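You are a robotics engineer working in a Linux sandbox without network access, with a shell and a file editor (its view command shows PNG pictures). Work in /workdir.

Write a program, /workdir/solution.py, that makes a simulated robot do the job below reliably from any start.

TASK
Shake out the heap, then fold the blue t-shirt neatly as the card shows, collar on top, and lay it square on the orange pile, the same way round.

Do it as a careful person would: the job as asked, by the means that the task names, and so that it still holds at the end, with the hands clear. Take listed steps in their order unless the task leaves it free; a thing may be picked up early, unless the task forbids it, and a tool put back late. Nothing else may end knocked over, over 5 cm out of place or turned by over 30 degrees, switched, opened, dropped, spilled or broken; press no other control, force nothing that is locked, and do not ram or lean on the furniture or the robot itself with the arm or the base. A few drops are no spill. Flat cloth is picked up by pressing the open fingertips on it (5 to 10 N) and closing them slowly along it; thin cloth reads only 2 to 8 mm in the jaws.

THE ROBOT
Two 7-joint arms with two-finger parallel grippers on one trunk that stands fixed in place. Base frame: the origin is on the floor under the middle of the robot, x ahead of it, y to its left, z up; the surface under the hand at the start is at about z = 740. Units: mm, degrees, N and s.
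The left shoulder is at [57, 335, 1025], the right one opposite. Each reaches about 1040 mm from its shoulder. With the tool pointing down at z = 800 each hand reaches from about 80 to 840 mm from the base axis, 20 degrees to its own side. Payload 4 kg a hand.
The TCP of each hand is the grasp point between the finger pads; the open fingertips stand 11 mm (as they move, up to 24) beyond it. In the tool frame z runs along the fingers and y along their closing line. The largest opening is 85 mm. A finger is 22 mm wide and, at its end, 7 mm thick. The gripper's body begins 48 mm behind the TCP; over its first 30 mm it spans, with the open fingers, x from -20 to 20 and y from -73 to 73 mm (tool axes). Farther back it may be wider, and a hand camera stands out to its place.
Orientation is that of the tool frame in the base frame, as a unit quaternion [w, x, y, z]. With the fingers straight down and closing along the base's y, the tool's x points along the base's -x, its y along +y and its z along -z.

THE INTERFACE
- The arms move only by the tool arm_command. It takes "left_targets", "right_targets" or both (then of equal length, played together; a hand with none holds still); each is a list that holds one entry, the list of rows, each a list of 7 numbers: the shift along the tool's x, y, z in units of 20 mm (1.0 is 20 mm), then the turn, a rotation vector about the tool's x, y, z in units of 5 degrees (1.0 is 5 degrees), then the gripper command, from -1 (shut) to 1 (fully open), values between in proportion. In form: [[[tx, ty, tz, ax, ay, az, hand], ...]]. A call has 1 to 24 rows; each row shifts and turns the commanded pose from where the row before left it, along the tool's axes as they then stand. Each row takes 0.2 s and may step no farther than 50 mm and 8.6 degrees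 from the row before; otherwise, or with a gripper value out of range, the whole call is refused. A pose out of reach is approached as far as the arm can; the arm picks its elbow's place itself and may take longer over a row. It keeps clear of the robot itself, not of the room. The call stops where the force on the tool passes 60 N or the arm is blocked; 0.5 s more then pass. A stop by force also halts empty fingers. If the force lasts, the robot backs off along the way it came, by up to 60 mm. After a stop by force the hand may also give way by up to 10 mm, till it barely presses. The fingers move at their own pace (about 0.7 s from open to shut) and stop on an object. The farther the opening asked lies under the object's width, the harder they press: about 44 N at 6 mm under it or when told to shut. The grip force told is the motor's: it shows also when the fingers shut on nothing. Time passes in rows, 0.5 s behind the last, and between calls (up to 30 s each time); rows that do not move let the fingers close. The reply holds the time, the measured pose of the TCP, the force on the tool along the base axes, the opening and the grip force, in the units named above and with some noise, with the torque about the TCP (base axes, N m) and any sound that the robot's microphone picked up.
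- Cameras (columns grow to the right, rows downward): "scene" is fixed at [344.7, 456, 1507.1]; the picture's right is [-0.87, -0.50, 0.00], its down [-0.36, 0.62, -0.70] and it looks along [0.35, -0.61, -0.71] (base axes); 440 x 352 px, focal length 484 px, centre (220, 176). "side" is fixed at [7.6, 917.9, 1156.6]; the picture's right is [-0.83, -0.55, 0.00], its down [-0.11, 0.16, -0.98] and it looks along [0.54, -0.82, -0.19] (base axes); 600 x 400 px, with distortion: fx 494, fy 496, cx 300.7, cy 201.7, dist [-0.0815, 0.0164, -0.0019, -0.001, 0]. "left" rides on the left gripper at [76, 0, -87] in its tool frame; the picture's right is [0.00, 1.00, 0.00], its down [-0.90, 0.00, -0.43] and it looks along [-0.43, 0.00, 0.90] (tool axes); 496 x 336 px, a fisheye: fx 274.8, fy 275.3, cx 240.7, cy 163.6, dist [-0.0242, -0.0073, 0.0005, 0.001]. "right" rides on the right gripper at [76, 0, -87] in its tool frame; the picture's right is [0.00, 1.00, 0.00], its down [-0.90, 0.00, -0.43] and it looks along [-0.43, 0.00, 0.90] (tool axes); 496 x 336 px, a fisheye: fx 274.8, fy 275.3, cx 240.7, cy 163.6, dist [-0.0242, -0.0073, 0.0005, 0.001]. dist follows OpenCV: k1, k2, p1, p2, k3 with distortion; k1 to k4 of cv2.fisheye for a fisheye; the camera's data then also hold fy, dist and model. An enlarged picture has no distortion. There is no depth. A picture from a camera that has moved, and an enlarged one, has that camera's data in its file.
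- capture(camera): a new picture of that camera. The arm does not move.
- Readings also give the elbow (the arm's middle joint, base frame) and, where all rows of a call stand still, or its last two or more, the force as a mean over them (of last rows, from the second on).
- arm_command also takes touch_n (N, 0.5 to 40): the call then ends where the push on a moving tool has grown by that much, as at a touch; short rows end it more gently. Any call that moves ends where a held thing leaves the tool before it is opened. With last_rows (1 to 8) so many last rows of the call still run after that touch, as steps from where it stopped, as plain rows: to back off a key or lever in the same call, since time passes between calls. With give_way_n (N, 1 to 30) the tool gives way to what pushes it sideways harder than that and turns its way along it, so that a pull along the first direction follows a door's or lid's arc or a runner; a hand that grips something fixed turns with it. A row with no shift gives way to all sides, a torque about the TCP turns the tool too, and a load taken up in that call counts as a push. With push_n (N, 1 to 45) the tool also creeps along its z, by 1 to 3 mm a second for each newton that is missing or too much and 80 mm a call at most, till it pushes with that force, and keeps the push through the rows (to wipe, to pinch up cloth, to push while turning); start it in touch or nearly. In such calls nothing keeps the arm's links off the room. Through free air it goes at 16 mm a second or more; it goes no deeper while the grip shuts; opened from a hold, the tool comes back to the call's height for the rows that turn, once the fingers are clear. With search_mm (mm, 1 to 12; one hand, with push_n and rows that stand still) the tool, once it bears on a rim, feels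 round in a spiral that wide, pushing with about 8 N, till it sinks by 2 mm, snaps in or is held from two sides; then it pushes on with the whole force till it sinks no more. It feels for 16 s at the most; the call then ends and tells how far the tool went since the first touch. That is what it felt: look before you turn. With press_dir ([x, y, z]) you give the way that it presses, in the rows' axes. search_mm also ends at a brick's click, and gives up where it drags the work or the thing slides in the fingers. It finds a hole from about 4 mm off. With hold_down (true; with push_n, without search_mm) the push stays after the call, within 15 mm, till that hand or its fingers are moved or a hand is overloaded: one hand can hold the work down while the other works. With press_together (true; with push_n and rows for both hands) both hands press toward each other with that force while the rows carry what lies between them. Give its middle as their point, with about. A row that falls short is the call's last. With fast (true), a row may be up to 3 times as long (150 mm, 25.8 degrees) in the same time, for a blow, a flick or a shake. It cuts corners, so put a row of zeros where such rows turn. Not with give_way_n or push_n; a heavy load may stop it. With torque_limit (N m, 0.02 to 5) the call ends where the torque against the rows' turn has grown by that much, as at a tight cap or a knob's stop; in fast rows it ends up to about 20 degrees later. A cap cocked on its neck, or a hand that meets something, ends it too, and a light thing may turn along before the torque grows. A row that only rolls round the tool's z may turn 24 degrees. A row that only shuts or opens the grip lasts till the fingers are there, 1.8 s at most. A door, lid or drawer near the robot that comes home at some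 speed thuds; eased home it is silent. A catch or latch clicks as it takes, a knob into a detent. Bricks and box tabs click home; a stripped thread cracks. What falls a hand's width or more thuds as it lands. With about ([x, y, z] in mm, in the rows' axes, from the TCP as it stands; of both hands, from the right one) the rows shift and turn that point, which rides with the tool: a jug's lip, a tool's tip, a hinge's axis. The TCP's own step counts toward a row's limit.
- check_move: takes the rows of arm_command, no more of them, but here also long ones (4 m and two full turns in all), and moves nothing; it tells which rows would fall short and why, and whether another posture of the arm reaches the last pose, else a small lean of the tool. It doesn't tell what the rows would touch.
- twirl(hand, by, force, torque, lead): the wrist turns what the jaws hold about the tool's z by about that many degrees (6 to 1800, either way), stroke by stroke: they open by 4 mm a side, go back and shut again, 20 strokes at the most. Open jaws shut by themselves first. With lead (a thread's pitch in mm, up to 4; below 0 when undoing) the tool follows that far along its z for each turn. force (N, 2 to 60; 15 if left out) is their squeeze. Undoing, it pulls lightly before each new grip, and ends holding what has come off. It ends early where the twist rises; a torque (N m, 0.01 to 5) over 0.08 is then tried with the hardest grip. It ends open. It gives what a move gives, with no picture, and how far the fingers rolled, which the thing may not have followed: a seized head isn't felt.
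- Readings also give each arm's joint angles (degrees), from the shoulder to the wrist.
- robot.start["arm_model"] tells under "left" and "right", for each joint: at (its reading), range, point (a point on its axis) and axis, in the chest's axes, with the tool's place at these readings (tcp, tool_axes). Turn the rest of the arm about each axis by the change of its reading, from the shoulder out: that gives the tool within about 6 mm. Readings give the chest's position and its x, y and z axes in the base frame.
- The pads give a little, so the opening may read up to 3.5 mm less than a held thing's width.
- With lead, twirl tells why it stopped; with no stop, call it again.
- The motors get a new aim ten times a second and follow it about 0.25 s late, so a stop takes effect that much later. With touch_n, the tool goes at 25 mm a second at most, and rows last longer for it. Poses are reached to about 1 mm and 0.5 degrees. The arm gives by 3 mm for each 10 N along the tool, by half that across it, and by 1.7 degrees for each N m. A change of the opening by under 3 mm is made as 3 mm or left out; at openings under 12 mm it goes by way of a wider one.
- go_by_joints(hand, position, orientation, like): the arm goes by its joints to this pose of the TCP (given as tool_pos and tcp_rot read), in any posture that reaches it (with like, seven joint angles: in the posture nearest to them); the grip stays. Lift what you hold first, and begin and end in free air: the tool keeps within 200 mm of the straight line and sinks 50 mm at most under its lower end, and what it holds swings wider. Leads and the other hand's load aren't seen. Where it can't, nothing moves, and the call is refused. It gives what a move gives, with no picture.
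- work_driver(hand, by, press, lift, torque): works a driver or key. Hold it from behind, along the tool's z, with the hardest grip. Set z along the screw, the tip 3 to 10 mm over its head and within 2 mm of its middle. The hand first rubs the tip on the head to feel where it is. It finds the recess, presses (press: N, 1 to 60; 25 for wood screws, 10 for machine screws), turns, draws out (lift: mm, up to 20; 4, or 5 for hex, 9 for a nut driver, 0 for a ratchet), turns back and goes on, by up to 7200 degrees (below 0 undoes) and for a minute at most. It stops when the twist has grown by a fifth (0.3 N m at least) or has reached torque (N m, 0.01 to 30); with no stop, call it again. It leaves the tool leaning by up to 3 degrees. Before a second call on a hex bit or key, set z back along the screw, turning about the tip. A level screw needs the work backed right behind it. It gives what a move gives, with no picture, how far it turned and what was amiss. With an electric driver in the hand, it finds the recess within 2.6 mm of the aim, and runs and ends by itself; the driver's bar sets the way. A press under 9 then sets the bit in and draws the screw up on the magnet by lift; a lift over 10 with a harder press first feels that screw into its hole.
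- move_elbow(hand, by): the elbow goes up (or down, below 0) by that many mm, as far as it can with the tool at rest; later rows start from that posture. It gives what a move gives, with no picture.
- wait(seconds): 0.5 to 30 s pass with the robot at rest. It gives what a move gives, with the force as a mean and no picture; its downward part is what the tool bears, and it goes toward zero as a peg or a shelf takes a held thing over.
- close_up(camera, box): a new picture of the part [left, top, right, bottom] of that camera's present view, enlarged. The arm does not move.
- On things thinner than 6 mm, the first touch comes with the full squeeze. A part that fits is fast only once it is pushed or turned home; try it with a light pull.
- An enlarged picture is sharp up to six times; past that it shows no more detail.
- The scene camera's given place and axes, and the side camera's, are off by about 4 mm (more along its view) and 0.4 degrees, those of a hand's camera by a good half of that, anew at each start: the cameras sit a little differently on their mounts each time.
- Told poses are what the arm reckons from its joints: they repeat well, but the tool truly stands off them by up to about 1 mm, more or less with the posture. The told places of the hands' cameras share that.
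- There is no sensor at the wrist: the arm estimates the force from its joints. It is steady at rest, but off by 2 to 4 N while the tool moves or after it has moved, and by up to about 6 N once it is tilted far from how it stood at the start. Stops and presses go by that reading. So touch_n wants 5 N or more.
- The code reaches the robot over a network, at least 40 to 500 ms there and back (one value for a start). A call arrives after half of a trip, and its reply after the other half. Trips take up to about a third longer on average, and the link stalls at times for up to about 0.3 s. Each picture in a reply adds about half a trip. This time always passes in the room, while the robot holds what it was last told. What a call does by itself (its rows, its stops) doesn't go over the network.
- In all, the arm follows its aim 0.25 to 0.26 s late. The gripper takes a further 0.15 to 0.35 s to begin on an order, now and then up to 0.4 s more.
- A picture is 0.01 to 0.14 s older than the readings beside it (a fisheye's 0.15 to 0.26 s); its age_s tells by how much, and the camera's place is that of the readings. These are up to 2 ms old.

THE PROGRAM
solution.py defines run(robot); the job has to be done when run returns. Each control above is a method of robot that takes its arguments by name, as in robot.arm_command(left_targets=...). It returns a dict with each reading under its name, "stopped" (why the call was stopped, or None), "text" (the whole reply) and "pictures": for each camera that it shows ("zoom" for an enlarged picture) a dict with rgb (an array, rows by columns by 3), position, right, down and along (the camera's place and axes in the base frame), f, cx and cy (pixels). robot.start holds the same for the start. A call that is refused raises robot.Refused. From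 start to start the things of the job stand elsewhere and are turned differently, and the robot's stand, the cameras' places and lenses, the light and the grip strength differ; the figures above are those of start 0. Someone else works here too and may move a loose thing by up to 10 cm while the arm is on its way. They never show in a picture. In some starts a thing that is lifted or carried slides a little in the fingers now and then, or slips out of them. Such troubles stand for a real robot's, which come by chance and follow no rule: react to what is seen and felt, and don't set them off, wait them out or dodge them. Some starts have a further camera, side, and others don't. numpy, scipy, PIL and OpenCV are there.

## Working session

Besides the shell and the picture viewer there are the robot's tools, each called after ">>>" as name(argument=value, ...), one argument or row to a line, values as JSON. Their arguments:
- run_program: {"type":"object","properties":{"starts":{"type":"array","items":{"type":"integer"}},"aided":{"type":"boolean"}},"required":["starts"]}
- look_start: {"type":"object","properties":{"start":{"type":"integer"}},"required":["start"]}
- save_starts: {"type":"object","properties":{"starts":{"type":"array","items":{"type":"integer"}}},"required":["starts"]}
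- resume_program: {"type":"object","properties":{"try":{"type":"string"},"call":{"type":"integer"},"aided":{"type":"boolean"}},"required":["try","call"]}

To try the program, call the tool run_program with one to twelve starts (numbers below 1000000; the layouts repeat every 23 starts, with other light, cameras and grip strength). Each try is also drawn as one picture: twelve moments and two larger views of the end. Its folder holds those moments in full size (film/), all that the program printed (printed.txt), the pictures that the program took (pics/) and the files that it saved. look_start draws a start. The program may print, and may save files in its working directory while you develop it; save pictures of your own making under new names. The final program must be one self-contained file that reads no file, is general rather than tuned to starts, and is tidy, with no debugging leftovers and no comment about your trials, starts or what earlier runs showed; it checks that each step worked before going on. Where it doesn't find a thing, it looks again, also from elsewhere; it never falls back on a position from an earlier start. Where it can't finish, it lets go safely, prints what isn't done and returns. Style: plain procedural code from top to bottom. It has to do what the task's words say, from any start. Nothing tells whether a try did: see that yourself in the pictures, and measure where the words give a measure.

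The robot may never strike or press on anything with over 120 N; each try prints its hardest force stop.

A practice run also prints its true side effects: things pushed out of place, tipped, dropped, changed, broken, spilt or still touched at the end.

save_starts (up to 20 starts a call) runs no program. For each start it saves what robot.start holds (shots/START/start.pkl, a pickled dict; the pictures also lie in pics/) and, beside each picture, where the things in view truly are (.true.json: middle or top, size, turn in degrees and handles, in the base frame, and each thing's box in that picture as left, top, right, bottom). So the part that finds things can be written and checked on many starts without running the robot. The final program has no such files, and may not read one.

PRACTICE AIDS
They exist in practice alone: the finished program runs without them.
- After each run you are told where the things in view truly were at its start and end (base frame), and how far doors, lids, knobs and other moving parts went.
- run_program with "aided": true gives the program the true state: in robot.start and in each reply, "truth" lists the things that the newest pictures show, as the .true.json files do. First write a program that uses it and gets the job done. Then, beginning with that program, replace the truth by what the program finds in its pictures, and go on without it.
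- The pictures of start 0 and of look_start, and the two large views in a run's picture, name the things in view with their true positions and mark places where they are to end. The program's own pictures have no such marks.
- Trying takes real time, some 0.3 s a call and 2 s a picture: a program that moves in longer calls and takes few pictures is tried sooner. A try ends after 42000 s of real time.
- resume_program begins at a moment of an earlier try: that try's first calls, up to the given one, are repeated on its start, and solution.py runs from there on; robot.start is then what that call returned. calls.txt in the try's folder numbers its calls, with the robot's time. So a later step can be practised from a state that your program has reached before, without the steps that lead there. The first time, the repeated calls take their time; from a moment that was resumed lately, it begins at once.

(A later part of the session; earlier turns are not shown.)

View /tmp/a.png

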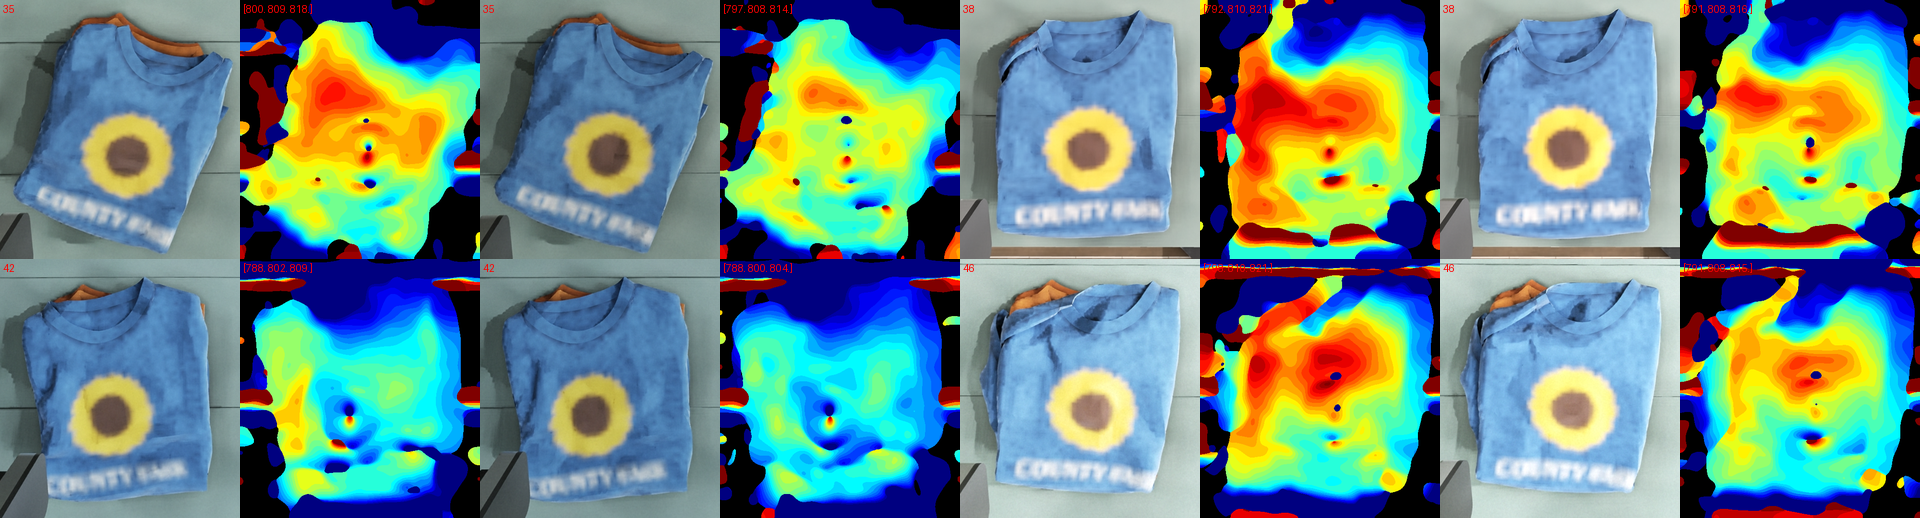

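```bash
cd /workdir/dev; ls; ls p p_v20; cat p/3_job.py | sed -n 1,420p
```

```text
base.py
build.sh
com.py
com2.py
e1.py
e10.py
e11.py
e12.py
e2.py
e3.py
e4.py
e5.py
e6.py
e7.py
e8.py
e9.py
end.py
fold.py
kin.py
last.sh
mock.py
off.py
osurvey.py
p
p_v19
p_v20
sm.py
stereo.py
strip.py
tv.py
util.py
vis.py
p:
1_arm.py
2_see.py
3_job.py
t1.py
t2.py

p_v20:
1_arm.py
2_see.py
3_job.py
t1.py
t2.py
# ---------------------------------------------------------------- spreading the shirt

def may_go_on():
    return S['t'] < 2000 and S['knocks'] < 3 and S['misses'] < 8


def on_surface(xy, layers=2):
    """The point at which fingers meet the cloth, on the table or on the pile."""
    z = S['pile_top'] if sample(S['pile_gap'], xy) < 12 else TABLE
    return np.array([xy[0], xy[1], z + 0.35 * (layers - 2)])


def can_pinch(h, xy):
    return ((xy[..., 0] > S['near'] + 12) & (xy[..., 0] < S['far'] + 5) & (xy[..., 1] > S['right'] + 12)
            & (np.linalg.norm(xy - SHOULDER[h][:2], axis=-1) < 915))


def tip_grip(h, mask, p, other=None, turn=0.0):
    """A grip across a pointed end of the cloth."""
    cloud = points(mask)
    out = unit(p - cloud[np.linalg.norm(cloud - p, axis=1) < 50].mean(0))
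    p = p - (15 + 5 * min(S['misses'], 3)) * out
    lean = 0 if other is None else lean_under(h, p, other)
    R = pinch_rotation(h, p, left_of(out), azimuth(outward(h, p)) - turn / 2, lean)
    return on_surface(p), R, 40, np.zeros(2)


def edge_grip(mask, p, R, out, layers=2):
    """A grip with one finger on the cloth at p and the other set down beyond the edge."""
    steps = np.arange(0.0, 41)
    way = unit(R[:2, 1]) * np.sign(R[:2, 1] @ out)
    inside = sample(mask, p + steps[:, None] * way)
    opening = float(np.clip(steps[inside].max(initial=0) + 14, 30, 50))
    return on_surface(p, layers), R, opening, way * opening / 2


def try_pinch(grips, also=None):
    S['lost'] = False
    if pinch(grips, also):
        S['misses'] = 0
        return True
    S['misses'] += 1
    put_down()
    return False


def carry(legs, **options):
    """Moves the hands that hold the cloth. Where one loses it or is stopped, puts it down."""
    if all(holds(h) for h in legs) and move(legs, **options) and all(holds(h) for h in legs):
        return True
    S['lost'] = True
    put_down()
    return False


def hang_and_drag(h, grip, height):
    """Pinches the shirt with one hand, shakes it as it hangs and draws it out across the table."""
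    save('tail', [grip[0]])  #D
    if not try_pinch({h: grip}, {OTHER[h]: rest_pose(OTHER[h])}):
        return False
    if h == 'right':
        end = np.array([S['near'] + 190, S['right'] + 60])
        start = np.array([600, end[1] + 590])
    else:
        end = np.array([S['near'] + 130, S['pile_edge'] - 80 + height])
        start = np.array([590, max(end[1] - 540, -350)])
    top, R = above(start, 570), tool(-45 * SIDE[h], 52)
    if not carry({h: [reach(h, tip(h) + [0, 0, 130], rotation(h)), (top, reach(h, top + [0, 0, 80], R)[1], None)]}):
        return False
    if not carry({h: [(top + [0, 0, z], None, None) for z in (70, 70, 0, 0) * 3]}, step=100, fast=True):
        return False
    log('hang', h)  #D
    return carry({h: [reach(h, above(end, height), tool(-45 * SIDE[h]))]}, step=49)


def farthest(h, mask, origin):
    edge = outline(mask)
    return edge[np.argmax(np.linalg.norm(edge - origin, axis=1) - 1000 * ~can_pinch(h, edge))]


def protrusion(mask, edge):
    return sample(distance_to(morph(mask, cv2.MORPH_OPEN, 30)), edge).clip(0, 100)


def first_grip(mask):
    """The hand and the grip with which to take up a shirt that lies anyhow."""
    cloud, edge = points(mask), outline(mask)
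    if (sample(S['pile_gap'], cloud) < 20).mean() > 0.5:
        go_over_pile()
        on_pile = shirt_in(top_view('left', S['pile_top'] + 15)[0])[0] & (S['pile_gap'] == 0)
        if on_pile.any():
            cloud = points(on_pile)
            p = cloud[np.argmin(np.linalg.norm(cloud - cloud.mean(0) + [60 - 15 * min(S['misses'], 4), 0], axis=1))]
            return 'left', (on_surface(p, 6), pinch_rotation('left', p, [0, 1]), 60, np.zeros(2))
    h = 'right' if cloud[:, 1].mean() < S['pile_edge'] - 100 else 'left'
    score = protrusion(mask, edge) + 0.3 * np.linalg.norm(edge - cloud.mean(0), axis=1)
    score -= 1000 * ~can_pinch(h, edge) + np.maximum(edge[:, 0] - S['far'] + 30, 0) + 100 * (sample(S['pile_gap'], edge) < 60)
    return h, tip_grip(h, mask, edge[score.argmax()])


def shake_out(corner=None):
    """Shakes the shirt out by one end after the other, or by a known corner, and lays it down by two opposite ends."""
    mask, h = look(), 'right'
    if mask is not None and corner is None:
        h, grip = first_grip(mask)
        if not hang_and_drag(h, grip, 22):
            return False
        let_go([h], 45)
        mask, h = look(), OTHER[h]
        corner = None if mask is None else farthest(h, mask, S['dropped'][0])
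    if mask is None or not hang_and_drag(h, tip_grip(h, mask, corner), 75):
        return False
    free = OTHER[h]
    for _ in range(3):
        mask = look(hands=[free])
        if mask is None:
            break
        grip = tip_grip(free, mask, farthest(free, mask, tip(h)[:2]))
        save('diag', [grip[0]])  #D
        if pinch({free: grip}):
            S['misses'] = 0
            return stretch_and_lay(np.array([S['near'] + 115, S['middle']]), 515)
        S['misses'] += 1
        let_go([free])
    put_down()
    return False


def held_pair():
    """The middle and the span of the two hands' grips, and the line between them as an azimuth."""
    left, right = tip('left')[:2], tip('right')[:2]
    return (left + right) / 2, np.linalg.norm(left - right), azimuth(left - right)


def pair_legs(stations):
    """Legs for both hands from stations of (middle, height, azimuth from right to left hand, span)."""
    line = held_pair()[2]
    legs = {h: [] for h in HANDS}
    for middle, height, az, span in stations:
        place = {h: above(middle + SIDE[h] * span / 2 * heading(az), height) for h in HANDS}
        for h in HANDS:
            R = tool(camera_side(rotation(h)) + az - line)
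            legs[h].append(reach(h, place[h], R, lean=lean_under(h, place[h], place[OTHER[h]])))
    return legs


def descent(start, end, height, az, span):
    """Stations on which hanging cloth trails out smoothly behind the hands."""
    shares = ((0.3, 0.8), (0.65, 0.48), (0.93, 0.11), (1, 0))
    return [(start + (end - start) * ahead, 10 + (height - 10) * up, az, span) for ahead, up in shares]


def stretch_and_lay(end, widest):
    """Lifts the cloth with both hands, draws it taut between them and lays it down toward the robot."""
    middle, span, line = held_pair()
    start = np.array([min(735, S['far'] - 10), end[1]])
    span = max(min(span - 15, widest - 40), 230)
    if not carry(pair_legs([(middle, 130, line, span), (start, 410, 90, span)])):
        return False
    move({h: [(above(start + [0, widest / 2 * SIDE[h]], 410), None, None)] for h in HANDS}, step=20, touch_n=5)
    log('stretched', *HANDS)  #D
    span = held_pair()[1] - 24
    if not carry(pair_legs([(start, 370, 90, span)] + descent(start, end, 370, 90, span))):
        return False
    log('laid', *HANDS)  #D
    let_go(HANDS)
    return True


def sleeve_tips(mask, ends):
    """With the shirt doubled along its diagonal: the tip that stands out from the fold, and the end farther from it."""
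    edge = outline(mask)
    edge = edge[can_pinch('left', edge) | can_pinch('right', edge)]
    along, pointed = unit(ends[0] - ends[1]), protrusion(mask, edge)
    ends = [edge[np.argmin(np.linalg.norm(edge - end - side * 25 * along, axis=1) - pointed)] for end, side in zip(ends, (1, -1))]
    apart = np.min([np.linalg.norm(edge - end, axis=1) for end in ends], 0) > 110
    score = np.abs((edge - ends[0]) @ left_of(along)) + 1.5 * pointed - 1000 * ~apart
    end = max(ends, key=lambda p: np.linalg.norm(p - edge[score.argmax()]))
    return end, edge[np.argmax(score + 0.1 * np.linalg.norm(edge - end, axis=1))]


def hang_by_sleeves(mask, ends):
    right, left = sorted(sleeve_tips(mask, ends), key=lambda p: p[1])
    turn = wrap(90 - azimuth(left - right))
    grips = {'left': tip_grip('left', mask, left, right, turn), 'right': tip_grip('right', mask, right, left, turn)}
    save('pair', [g[0] for g in grips.values()])  #D
    return np.linalg.norm(left - right) > 200 and try_pinch(grips) and stretch_and_lay(hem_place() - [320, 0], 470)


def corner_of(mask, near, out):
    edge = outline(mask)
    gap = np.linalg.norm(edge - near, axis=1)
    edge = edge[gap < max(45, gap.min() + 10)]
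    return edge[np.argmax(edge @ out)]


def hem_place():
    """Where the middle of the hem lies for folding, with the collar toward the robot."""
    return np.array([min(S['far'] - 42, max(S['near'] + 45, 285) + SHIRT_LENGTH), S['fold_y']])


def open_flap(mask, shirt, attempt):
    """Raises the hem until the shoulders, which lie folded back on the body, fall open, and lays it down again."""
    back, side = heading(shirt['az']), left_of(heading(shirt['az']))
    inset = 17 + 4 * min(S['misses'], 3)
    outs = {h: back + SIDE[h] * side for h in HANDS}
    places = {h: corner_of(mask, shirt['hem'] + SIDE[h] * side * SHIRT_WIDTH / 2, outs[h]) - inset * outs[h] for h in HANDS}
    grips = {h: edge_grip(mask, places[h], pinch_rotation(h, places[h], side), outs[h]) for h in HANDS}
    save('flap', [g[0] for g in grips.values()])  #D
    if not all(can_pinch(h, places[h]) for h in HANDS) or not try_pinch(grips):
        return False
    middle, span, line = held_pair()
    span = min(span + 6, SHIRT_WIDTH - 22)
    beyond, extra = 50, 15
    if not attempt: beyond, extra = [(50, 262 - shirt['length']), (20, -22), (-10, -3)][S['variant'] % 3]  #D
    log(f'beyond {beyond} extra {extra:.0f}')  #D
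    hinge, height = shirt['hem'] - shirt['length'] * back, shirt['length'] - inset + extra
    stations = [(middle + ahead * (hinge - middle), up * height, line, span) for ahead, up in ((0.15, 0.3), (0.55, 0.66))]
    stations += [(hinge - s * back, height, 90, span) for s in (beyond - 30, beyond, beyond, beyond, -20)]
    if not carry(pair_legs(stations + descent(stations[-1][0], hem_place() - [inset + 8, 0], height, 90, span))):
        return False
    log('laid', *HANDS)  #D
    let_go(HANDS)
    return True


def lies_ready(shirt):
    return (not shirt['face_up'] and abs(shirt['az']) < 15 and abs(shirt['length'] - SHIRT_LENGTH) < 30
            and shirt['hem_waves'] < 22 and shirt['side_waves'] < 45 and min(shirt['sleeves']) > 195)


def open_out():
    """Opens the doubled shirt by its sleeves until its hem shows. Returns its mask and measures, or None twice."""
    ends = S['dropped']
    for tries_left in range(4, -1, -1):
        mask = look()
        if mask is None:
            break
        shirt = find_hem(mask, 0)
        if shirt:
            return mask, measure(mask, shirt)
        if tries_left and hang_by_sleeves(mask, ends):
            ends = S['dropped']
        elif S['lost']:
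            break
    return None, None


def spread():
    """Brings the shirt to lie flat and face down, its collar toward the robot. Returns its mask and measures."""
    corner = None
    while may_go_on():
        shaken, corner = shake_out(corner), None
        mask, shirt = open_out() if shaken else (None, None)
        for attempt in range(3):
            if shirt is None or shirt['length'] > SHIRT_LENGTH - 30:
                break
            open_flap(mask, shirt, attempt - S['misses'])
            mask = look()
            shirt = None if mask is None else find_hem(mask, 0)
            shirt = shirt and measure(mask, shirt)
            save('opened')  #D
        if shirt and lies_ready(shirt):
            return mask, shirt
        if shirt:
            # Which corner of the hem the right hand starts from decides which face comes to lie on top.
            out = (1 if shirt['face_up'] else -1) * left_of(heading(shirt['az']))
            corner = corner_of(mask, shirt['hem'] + out * SHIRT_WIDTH / 2, out + heading(shirt['az']))
    return None, None


# ---------------------------------------------------------------- folding

def turn_over(targets, out, height, rise, tilt=0, stroke=0):
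    """Carries the pinched points on an arc to their targets and lets go."""
    legs = {}
    for h, target in targets.items():
        start, R = tip(h)[:2], rotation(h)
        upright, lean = tool(camera_side(R)), lean_under(h, target, targets[OTHER[h]])
        end = swing(upright, outward(h, target), lean) if lean > 10 else swing(upright, out, tilt)
        legs[h] = []
        for share in np.linspace(0.1, 1, 10):
            place = start + (target - start) * (1 - np.cos(np.pi * share)) / 2
            z = height * share + rise * np.linalg.norm(target - start) / 2 * np.sin(np.pi * share)
            legs[h].append(reach(h, above(place, z), between(R, end, share) if tilt else R))
    if not carry(legs):
        return False
    log('turned', *HANDS)  #D
    let_go(HANDS, 30, -stroke * out)
    return True


def fold_side(mask, shirt, side, line):
    """Folds one side and its sleeve in, over the line that lies so far out from the shirt's middle."""
    back, out = heading(shirt['az']), side * left_of(heading(shirt['az']))
    edge = outline(mask)
    from_hem = (shirt['hem'] - edge) @ back
    sleeve = edge[(from_hem > shirt['length'] - 140) & (from_hem < shirt['length'] - 65)]
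    sleeve = sleeve[np.argmax(sleeve @ (out - 0.25 * back))]
    extra = 3 * min(S['misses'], 3)
    place = {'left': sleeve - (22 + extra) * unit(out - 0.3 * back),
             'right': corner_of(mask, shirt['hem'] + out * SHIRT_WIDTH / 2, out + back) - (16 + extra) * out - 17 * back}
    grips = {}
    for h in HANDS:
        R = pinch_rotation(h, place[h], out, lean=lean_under(h, place[h], place[OTHER[h]]) if side < 0 else 0)
        grips[h] = edge_grip(mask, place[h], R, out + (back if h == 'right' else -back) * 0.8)
    save('side', [g[0] for g in grips.values()])  #D
    if not try_pinch(grips):
        return False
    targets = {h: p - (2 * ((p - shirt['hem']) @ out - line) - 6) * out for h, p in place.items()}
    return turn_over(targets, out, 10 if side > 0 else 13, 0.7, 20, 24 * (S['variant'] // 3 % 2))


def fold_sides(mask, shirt, width):
    """Folds both sides in. Returns the mask of the strip, or None where it is not straight."""
    stations = -np.arange(15, shirt['length'] - 50, 10)
    line = width / 2 - 4
    for side in (1, -1):
        for _ in range(3):
            folded = fold_side(mask, shirt, side, line)
            mask = look(6)
            if mask is None:
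                return None
            if folded or not S['misses']:
                break
        right, left = profile(mask, shirt['hem'], shirt['az'], stations)
        edge = left if side > 0 else -right
        log(f'side {side} line {line:.0f} left {left[::4].astype(int).tolist()} right {right[::4].astype(int).tolist()}')  #D
        if edge.max() > line + 30 or np.median(edge) < line - 25:
            save('badside')  #D
            return None
        line = width - np.median(edge) - 3
    return mask


def fold_hem_up(mask, az):
    """Brings the hem of the strip up to the collar. Tells whether that was done."""
    strip = box_of(mask, az)
    log(f'strip {strip}')  #D
    back, side = heading(strip['az']), left_of(heading(strip['az']))
    collar = strip['middle'] - back * strip['length'] / 2
    right, left = profile(mask, strip['middle'], strip['az'], [strip['length'] / 2 - 30])
    grips, targets = {}, {}
    for h, across in (('left', left[0] - 28), ('right', right[0] + 28)):
        end = -profile(mask, strip['middle'], strip['az'] + 90, [across])[0][0]
        p = strip['middle'] + across * side + (end - 28 - 3 * min(S['misses'], 2)) * back
        if h == 'left':
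            rotations = [tool(strip['az'] + a, lean) for a, lean in ((-70, 20), (-65, 25), (-55, 28), (-45, 32), (-40, 38))]
        else:
            rotations = [tool(strip['az'] - 90, -12), tool(strip['az'] - 105, -15), tool(strip['az'] - 120, -20)]
        rotations = [swing(R, -R[:2, 1] * np.sign(R[:2, 1] @ back), 3) for R in rotations]
        grips[h] = edge_grip(mask, p, min(rotations, key=lambda R: strain(h, above(p, 0), R)), back, 4)
        targets[h] = collar + 38 * back + SIDE[h] * (left[0] - right[0] - 56) / 2 * side
    save('half', [g[0] for g in grips.values()])  #D
    return try_pinch(grips) and turn_over(targets, back, 18, 0.75, 0, 16 * (S['variant'] // 3 % 2))


def find_packet(az, pile):
    """The mask and box of the folded shirt, or None twice where it is not of about the pile's size."""
    mask = look(10)
    if mask is None:
        return None, None
    packet = box_of(mask, az)
    log(f"packet {packet['middle'].round()} az {packet['az']:.1f} {packet['length']:.0f} x {packet['width']:.0f} fill {area(mask) / packet['length'] / packet['width']:.3f}")  #D
    if abs(packet['length'] - pile['length']) > 30 or abs(packet['width'] - pile['width']) > 30:
        save('badpacket')  #D
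        return None, None
    return mask, packet


def fold(mask, shirt, pile):
    """Folds the flat shirt as the card shows. Returns the packet's mask and box, or None twice."""
    mask = fold_sides(mask, shirt, pile['width'] + 4)
    for _ in range(3):
        if mask is None:
            break
        if fold_hem_up(mask, shirt['az']):
            return find_packet(shirt['az'], pile)
        mask = look(6) if S['misses'] else None
    return None, None


# ---------------------------------------------------------------- stacking

def packet_legs(stations, span):
    """Legs for both hands, close side by side, from stations of (middle, height, azimuth of the packet)."""
    return {h: [reach(h, above(p + SIDE[h] * span / 2 * heading(az + 90), z), tool(az + camera, lean)) for p, z, az in stations]
            for h, (camera, lean) in SIDE_BY_SIDE.items()}


def lay_on_pile(mask, packet, pile):
    """Lifts the packet by the corners of its fold and trails it onto the pile, which turns it face up."""
    az, inset, span = packet['az'], 28 + 3 * min(S['misses'], 2), packet['width'] - 56
    back, grips = heading(az), {}
    for h, (camera, lean) in SIDE_BY_SIDE.items():
        p = packet['middle'] + SIDE[h] * span / 2 * left_of(back)
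        p = p + (profile(mask, p, az - 90, [0])[1][0] - inset) * back
        grips[h] = edge_grip(mask, p, swing(tool(az + camera, lean), -back, 3), back, 8)
    save('carry', [g[0] for g in grips.values()])  #D
    if not try_pinch(grips):
        return False
    middle, span, _ = held_pair()
    head, rise = heading(pile['az']), S['pile_top'] - TABLE
    goal = pile['middle'] - head * (packet['length'] / 2 - inset + 6)
    lift = [(middle - s * back, z, az) for s, z in ((20, 70), (80, 150), (130, rise + 235))]
    if not carry(packet_legs(lift + [(goal + 225 * head, rise + 225, pile['az'])] * 3, span + 4), step=40):
        return False
    log('over', *HANDS)  #D
    trail = [(goal + s * head, rise + z, pile['az']) for s, z in ((185, 180), (88, 112), (18, 45), (0, 14))]
    if not carry(packet_legs(trail, span + 4), step=23):
        return False
    log('down', *HANDS)  #D
    let_go(HANDS, 36, -14 * head)
    move({h: [(tip(h) + [0, 0, 60], None, None)] for h in HANDS})
    go_look(['right'])
    return True


def stack_faults(pile):
    """Looks at the shirt on the pile and names what is amiss with it."""
```

```bash
cd /workdir/dev; cat p/3_job.py | sed -n 421,800p
```

```text
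    go_over_pile()
    image = top_view('left', S['pile_top'] + 18)[0]
    mask, yellow = shirt_in(image)
    S['seen'] = S['robot']._n; S['mask'] = mask; S['img'] = image; logtruth(); save('end')  #D
    if area(mask) < 20000 or area(yellow) < 2000:
        return ['it is not lying face up on the pile']
    stack = box_of(mask, pile['az'])
    axes = np.array([heading(stack['az']), left_of(heading(stack['az']))])
    size = np.array([stack['length'], stack['width']])
    excess = size - [pile['length'] + 10, pile['width'] + 10]
    shift = axes @ (stack['middle'] - pile['middle'])
    sticking_out = (np.abs((outline(mask) - stack['middle']) @ axes.T) - size / 2).max()
    emblem = axes @ (points(yellow).mean(0) - stack['middle'])
    bare = area(pile_in(image))
    log(f"stack excess {excess.round()} shift {shift.round()} turn {stack['az'] - pile['az']:.1f} out {sticking_out:.0f} emblem {emblem.round()} {area(yellow)} bare {bare} fill {area(mask) / size.prod():.3f}")  #D
    faults = {'its size is off': np.abs(excess).max() > 18,
              'its edges are off the pile\'s': (np.abs(shift) + np.abs(excess) / 2).max() > 18 or bare > 5000,
              'it lies askew': abs(wrap(stack['az'] - pile['az'])) > 7,
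              'something sticks out': sticking_out > 13,
              'its collar is not in the middle': abs(emblem[1]) > 16}
    return [fault for fault, found in faults.items() if found]


def study(pile):  #D
    c = pile['middle']  #D
    for k in range(2):  #D
        for dy in (-55, 55):  #D
            move({'left': [(np.array([c[0] + 30, c[1] + dy, 1050]), tool(0, 12), 85)]})  #D
            uv = project(capture('left'), [[c[0] + a * 135, c[1] + b * 125, 805] for a in (-1, 0, 1) for b in (-1, 0, 1)]); S['robot'].close_up(camera='left', box=[int(v) for v in (*np.maximum(uv.min(0), 0), *np.minimum(uv.max(0), [496, 336]))])  #D
        if k: break  #D
        R = tool(pile['az']); legs = []  #D
        for v in (65, 0, -65):  #D
            for u in (-28, 28):  #D
                legs += [reach('left', np.array([*(c + v * heading(pile['az']) + u * heading(pile['az'] + 90)), S['pile_top'] + z]), R, 85) for z in (55, 25, 5, 5, 55)]  #D
        move({'left': legs}); log('pressed', 'left'); go_over_pile()  #D
    stack_faults(pile)  #D


def do_job():
    """Returns what is not done."""
    for h in HANDS:
        go_home(h)
    if not any(survey(shift) for shift in (0, 40, -40)):
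        return ['the table and the pile were not found, so the shirt was left as it lay']
    S['pile_top'] = feel_pile()
    pile = measure_pile()
    if pile is None:
        return ['the pile could not be measured, so the shirt was left as it lay']
    S['variant'] = int(pile['middle'][0] + pile['middle'][1]) // 3; log(f"variant {S['variant'] % 3} {S['variant'] // 3 % 2}")  #D
    undone = []
    while may_go_on():
        undone = ['the shirt is not spread out, folded or stacked']
        mask, shirt = spread()
        if shirt is None:
            continue
        undone = ['the shirt is not folded or stacked']
        mask, packet = fold(mask, shirt, pile)
        for _ in range(3):
            if packet is None:
                break
            undone = ['the shirt is folded, but not on the pile']
            pile = measure_pile() or pile
            go_look()
            if lay_on_pile(mask, packet, pile):
                undone = stack_faults(pile)
                log(f'faults {undone}')  #D
                if not S.get('studied'): S['studied'] = 1; study(pile)  #D
                break
            mask, packet = find_packet(packet['az'], pile) if S['misses'] else (None, None)
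        if not undone:
            break
    return undone


def run(robot):
    S.update(robot=robot, aim={}, opening={h: 85 for h in HANDS}, middle=0.0, misses=0, knocks=0, lost=False)
    note(robot.start)
    undone = do_job()
    print('Not done: ' + '; '.join(undone) + '.' if undone else 'The shirt is folded and lies on the pile.')

_run = run  #D
def run(robot):  #D
    try: _run(robot)  #D
    except TimeUp: log('TIME UP')  #D
```

```bash
cd /workdir/dev; cat p/3_job.py | sed -n 801,1100p
```

```text
(no output)
```

```bash
cd /workdir/dev; cat p/1_arm.py
```

```text
"""Shakes out the blue t-shirt, folds it as the card shows and lays it on the orange pile.

Lengths are in mm and angles in degrees, in the robot's base frame. A pose is the place of the
fingertips, the tool's rotation and the opening. An azimuth is counted from +x toward +y.
"""
import time  #D
import cv2
import numpy as np
from scipy.spatial.transform import Rotation

HANDS = ('left', 'right')
OTHER = {'left': 'right', 'right': 'left'}
SIDE = {'left': 1.0, 'right': -1.0}
SHOULDER = {h: np.array([60.0, 335.0 * SIDE[h], 1025.0]) for h in HANDS}
UPPER_ARM, FOREARM, HAND = 421.0, 314.0, 333.5
TIP = 24.0                                # the shut fingertips stand this far beyond the TCP
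HULL = np.array([[x, side * y, z] for x, y, z in ((122, 25, -95), (122, 25, -135), (25, 75, -75), (-25, 75, -75))
                 for side in (-1, 1)])    # the outermost points of a hand and its camera, from the fingertips
POSTURE = [10, 15, -20, 55, 10, 100, -20]  # elbow up, hand camera on the far side
SIDE_BY_SIDE = {'left': (70, -12), 'right': (85, 25)}  # camera side and lean of hands that carry the packet
TABLE = 740.0
SHIRT_WIDTH, SHIRT_LENGTH = 315.0, 438.0   # the body, lying flat
VIEW_X, VIEW_Y, CELL = (120.0, 920.0), (-760.0, 640.0), 2.0  # the top view of the table

S = {}  # the robot, its latest readings and what has been measured of the room
T0 = time.time(); CAP = 3600  #D
class TimeUp(Exception): pass  #D
def log(tag, *hs):  #D
    with open('log.txt', 'a') as f:  #D
        print(f"[{S['robot']._n} {S['t']:.0f}s {time.time()-T0:.0f}r] {tag}", *[f"{h[0]}:{np.round(tip(h)).astype(int).tolist()} F{S[h+'_wrist_force'][2]:.0f} w{S[h+'_grip_width']} j{np.round(S[h+'_joint angles']).astype(int).tolist()}".replace(', ', ',') for h in hs], file=f)  #D
def logtruth():  #D
    for t in S.get('truth') or []:  #D
        if 'blue' in t['name']: log(f"truth {np.array(t['own_corners'] + [t['neck']]).astype(int).tolist()} {t['lies_open']} top{t['top_z']} {np.array(t['corners']).astype(int).tolist() if t['centre'][2] > 785 else ''}".replace(', ', ','))  #D
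def save(name, marks=()):  #D
    img = np.ascontiguousarray(S['img']).copy()  #D
    for m in marks: cv2.circle(img, tuple(int(v) for v in to_cell(np.asarray(m)[:2])), 4, (255, 0, 0), 1)  #D
    cv2.imwrite(f"v{S['seen']:03d}_{name}.png", img[..., ::-1]); cv2.imwrite(f"m{S['seen']:03d}.png", S['mask'].astype(np.uint8) * 255)  #D


# ---------------------------------------------------------------- geometry

def unit(v):
    return np.asarray(v, float) / max(np.linalg.norm(v), 1e-9)


def azimuth(v):
    return float(np.degrees(np.arctan2(v[1], v[0])))


def heading(az):
    return np.array([np.cos(np.radians(az)), np.sin(np.radians(az))])


def left_of(v):
    return np.array([-v[1], v[0]])


def wrap(angle, span=360.0):
    return (angle + span / 2) % span - span / 2


def above(xy, height):
    return np.array([xy[0], xy[1], TABLE + height])


def swing(R, toward, angle):
    """Swings the fingers up toward a level direction."""
    return Rotation.from_rotvec(np.radians(angle) * unit([toward[1], -toward[0], 0])).as_matrix() @ R


def tool(az, lean=0.0):
    """Fingers down with the camera toward an azimuth, then swung up toward the camera's side."""
    d = heading(az)
    return swing(np.array([[d[0], d[1], 0], [d[1], -d[0], 0], [0, 0, -1.0]]), d, lean)


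def camera_side(R):
    return azimuth(R[:2, 1]) + 90


def between(R, Q, share):
    return R @ Rotation.from_rotvec(share * Rotation.from_matrix(R.T @ Q).as_rotvec()).as_matrix()


def outward(h, p):
    return unit(np.asarray(p)[:2] - SHOULDER[h][:2])


def crowding(p, R):
    """How far the hand would reach into the railing beside the table or into the card."""
    x, y, height = (p + HULL @ R.T - [0, 0, TABLE]).T
    return max(np.minimum(S['right'] - 15 - y, 175 - height).max(),
               np.minimum(x - S['far'] - 0.35 * height, 290 - height).max())


def strain(h, p, R):
    """How far a pose is from those that have room and that the arm takes with its elbow up and wrist bent down."""
    w = p - HAND * R[:, 2] - SHOULDER[h]
    span, level = np.linalg.norm(w), np.hypot(w[0], w[1])
    at_wrist = np.arccos(np.clip((FOREARM ** 2 + span ** 2 - UPPER_ARM ** 2) / (2 * FOREARM * span), -1, 1))
    forearm = np.arctan2(w[2], level) - at_wrist
    bend = wrap(np.degrees(forearm - np.arctan2(R[2, 2], R[:2, 2] @ w[:2] / level)))
    return max(span - 708, 275 - span, 165 - level, 3 * (14 - bend), 3 * (bend - 111), crowding(p, R), 0)


def reach(h, p, R, opening=None, lean=0):
    """The pose at p, leaning away from the shoulder by as near to the given angle as the arm allows."""
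    leans = sorted(range(-40, 76), key=lambda a: abs(a - lean))
    return p, min((swing(R, outward(h, p), a) for a in leans), key=lambda Q: strain(h, p, Q)), opening


def lean_under(h, p, other):
    """The lean with which a hand at p keeps its wrist clear of the other arm, whose hand is at other."""
    base = SHOULDER[OTHER[h]][:2]
    arm = np.asarray(other)[:2] - base
    along = (np.asarray(p)[:2] - base) @ unit(arm)
    aside = (np.asarray(p)[:2] - base) @ left_of(unit(arm)) * SIDE[h]
    return int(np.clip((260 - aside) / 8, 0, 30)) if along < np.linalg.norm(arm) - 100 else 0


def pinch_rotation(h, p, closing, camera=None, lean=0):
    """The rotation nearest to closing along a direction that reaches p with both fingertips level."""
    p, out = above(p, 0), outward(h, p)
    camera = azimuth(out) if camera is None else camera
    best = None
    for yaw in sorted(range(-90, 90, 10), key=abs):
        az = camera + wrap(azimuth(closing) + 90 + yaw - camera, 180)
        for angle in range(-40, 41, 2):
            R = tool(az, angle)
            lack = max(np.sin(np.radians(lean - 3)) - R[:2, 2] @ out, 0) if lean > 8 else 0
            cost = 10 * strain(h, p, R) + 600 * lack + abs(yaw) + 1.5 * abs(angle)
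            if best is None or cost < best[0]:
                best = cost, R
    return best[1]


# ---------------------------------------------------------------- moving

def note(reply):
    S.update({k: v for k, v in reply.items() if k.startswith(HANDS) or k == 't'})
    S.update({k: v for k, v in reply.items() if k == 'truth'})  #D
    return reply


def rotation(h):
    w, x, y, z = S[h + '_tcp_rot']
    return Rotation.from_quat([x, y, z, w]).as_matrix()


def tip(h):
    return np.array(S[h + '_tool_pos']) + TIP * rotation(h)[:, 2]


def holds(h):
    return 0.7 < S[h + '_grip_width'] < 30 and S['opening'][h] == 0


def move(legs, step=45.0, turn=8.0, pressing=False, **options):
    """Takes each hand through its list of (place, rotation, opening); None keeps what was before.

    Tells whether the hands got there. With pressing, they are meant to end against something.
    """
    now = {h: S['aim'].get(h) or (tip(h), rotation(h)) for h in legs}
    rows = {h: [] for h in legs}
    for goals in zip(*legs.values()):
        ends = {h: (now[h][0] if p is None else np.asarray(p, float), now[h][1] if R is None else R, w)
                for h, (p, R, w) in zip(legs, goals)}
        count = 1
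        for h, (p, R, _) in ends.items():
            angle = np.degrees(Rotation.from_matrix(now[h][1].T @ R).magnitude())
            shift = np.linalg.norm(p - now[h][0]) + TIP * np.radians(angle)
            count = max(count, int(np.ceil(shift / step)), int(np.ceil(angle / turn)))
        for h, (p, R, w) in ends.items():
            S['opening'][h] = S['opening'][h] if w is None else w
            p0, R0 = q, Q = now[h]
            for share in np.arange(1, count + 1) / count:
                q1, Q1 = p0 + share * (p - p0), between(R0, R, share)
                shift = Q.T @ (q1 - TIP * Q1[:, 2] - q + TIP * Q[:, 2])
                spin = np.degrees(Rotation.from_matrix(Q.T @ Q1).as_rotvec())
                rows[h].append([*(shift / 20).tolist(), *(spin / 5).tolist(), float(S['opening'][h] / 42.5 - 1)])
                q, Q = q1, Q1
            now[h] = p, R
    S['aim'] = {}
    for end in range(len(rows[next(iter(legs))]), 0, -24)[::-1]:
        targets = {h + '_targets': [rows[h][max(end - 24, 0):end]] for h in legs}
        reply = note(S['robot'].arm_command(**targets, **options))
        if reply['stopped'] or 'out of reach' in reply['text']:
            log('STOP ' + (reply['stopped'] or '')[:150] + ' '.join(l[:200] for l in reply['text'].split('\n') if 'out of reach' in l), *legs)  #D
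            S['knocks'] += 'touch_n' not in options and any(w in (reply['stopped'] or '') for w in ('force', 'block'))
            for h in legs:
                width = min(S[h + '_grip_width'], 85)
                S['opening'][h] = 0 if width < 12 else width
            return False
    if pressing:
        S['aim'] = now
    return True


def look_pose(h):
    return np.array([450, 190 * SIDE[h] + S['middle'] / 2, 1267]), tool(0, 13), 85


def rest_pose(h):
    return np.array([400, 570 * SIDE[h], 1150]), tool(20 * SIDE[h], 15), 85


def go_home(h):
    """Goes by the joints to the look pose, in the usual posture."""
    ahead = np.array([600, 380 * SIDE[h], 1080]), tool(0, 30), 85
    for way in ([look_pose(h)], [ahead, look_pose(h)], [rest_pose(h), look_pose(h)]):
        try:
            for p, R, _ in way:
                x, y, z, w = Rotation.from_matrix(R).as_quat().tolist()
                note(S['robot'].go_by_joints(hand=h, position=(p - TIP * R[:, 2]).tolist(),
                                             orientation=[w, x, y, z], like=POSTURE))
            log('home', h)  #D
            return
        except S['robot'].Refused:
            log('home refused', h)  #D
            continue


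def go_look(hands=HANDS):
    """Takes empty hands up to where their cameras overlook the table."""
    legs = {}
    for h in hands:
        p, goal = tip(h), look_pose(h)
        if p[2] < 1000:
            halfway = np.array([490, (p[1] + goal[0][1]) / 2, 1020])
            legs[h] = [(p + [0, 0, 30], None, None), (halfway, tool(0, 5), None), goal]
        else:
            legs[h] = [(None, None, None), (None, None, None), goal]
    if any(np.linalg.norm(tip(h) - look_pose(h)[0]) > 10 or S[h + '_grip_width'] < 80 for h in hands):
        move(legs, step=49, turn=8.5)
    for h in hands:
        j = S[h + '_joint angles']
        if j[1] < -8 or j[5] < 0 or max(abs(j[2]), abs(j[4]), abs(j[6])) > 100 or np.linalg.norm(tip(h) - look_pose(h)[0]) > 20:
            go_home(h)


def pinch(grips, also=None):
    """Presses the fingertips on the cloth and shuts them along it. Tells whether each hand holds cloth.

    grips: hand -> (place where the fingers are to meet, rotation, opening, offset of the open jaws'
    middle from that place). With an offset of half the opening one finger stays where it was set down.
    """
    legs = {}
    for h, (p, R, opening, offset) in grips.items():
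        corner = 5 * abs(R[2, 0]) + 6 * (1 + R[2, 2])
        p, start = np.array([*p[:2], p[2] - 2 + corner]), np.array([*offset, 0])
        now = tip(h)
        halfway = np.array([*(p[:2] + now[:2]) / 2, min(now[2], 1010)])
        legs[h] = [(halfway, between(rotation(h), R, 0.5), opening), (p + start + [0, 0, 75], R, None)]
        legs[h] += [(p + start + [0, 0, z], None, None) for z in (12, 0, 0)]
        for k, (shut, left) in enumerate(((0.7, 1), (0.4, 0.7), (0, 0.4), (0, 0), (0, 0)), 1):
            legs[h].append((p + left * start + [0, 0, 0.2 * k], None, shut * opening))
    for h, pose in (also or {}).items():
        legs[h] = [pose] * 10
    there = move(legs, step=49, turn=8.5, pressing=True)
    if not there and all(np.linalg.norm(tip(h) - legs[h][-1][0]) < 25 for h in grips):
        there = move({h: [(legs[h][-1][0] + [0, 0, z], None, 0) for z in (-1, 0, -1, 0, 0.5)] for h in grips}, pressing=True)
    log('pinch', *grips)  #D
    return there and all(holds(h) for h in grips)


def let_go(hands, opening=30, stroke=(0, 0)):
    """Opens the fingers where they are, strokes the edge that they held down flat, and draws them back."""
    S['dropped'] = [tip(h)[:2] for h in hands]
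    legs = {h: [(tip(h) + [0, 0, 0.2 * k], None, opening) for k in range(1, 5)] for h in hands}
    for h in hands:
        end = tip(h) + [*stroke, 1]
        legs[h] += [(end, None, None), (end - 42 * rotation(h)[:, 2], None, None)]
    S['aim'] = {}
    move(legs, step=22)


def put_down():
    """After a miss or a slip: lowers whatever is still held onto the middle of the table and lets go."""
    held = [h for h in HANDS if holds(h)]
    log('put_down', *HANDS)  #D
    if held and max(tip(h)[2] for h in held) > TABLE + 30:
        empty = [h for h in HANDS if h not in held and tip(h)[2] < 1100]
        if empty:
            let_go(empty)
            go_look(empty)
        legs = {}
        for h in held:
            goal = np.array([S['near'] + 230, S['middle'] + 110 * SIDE[h]])
            R = tool(camera_side(rotation(h)))
            legs[h] = [reach(h, above(goal, max(tip(h)[2] - TABLE, 80)), R), reach(h, above(goal, 35), R)]
        move(legs)
    low = [h for h in HANDS if S['opening'][h] == 0 or tip(h)[2] < TABLE + 100]
    if low:
        let_go(low)
```

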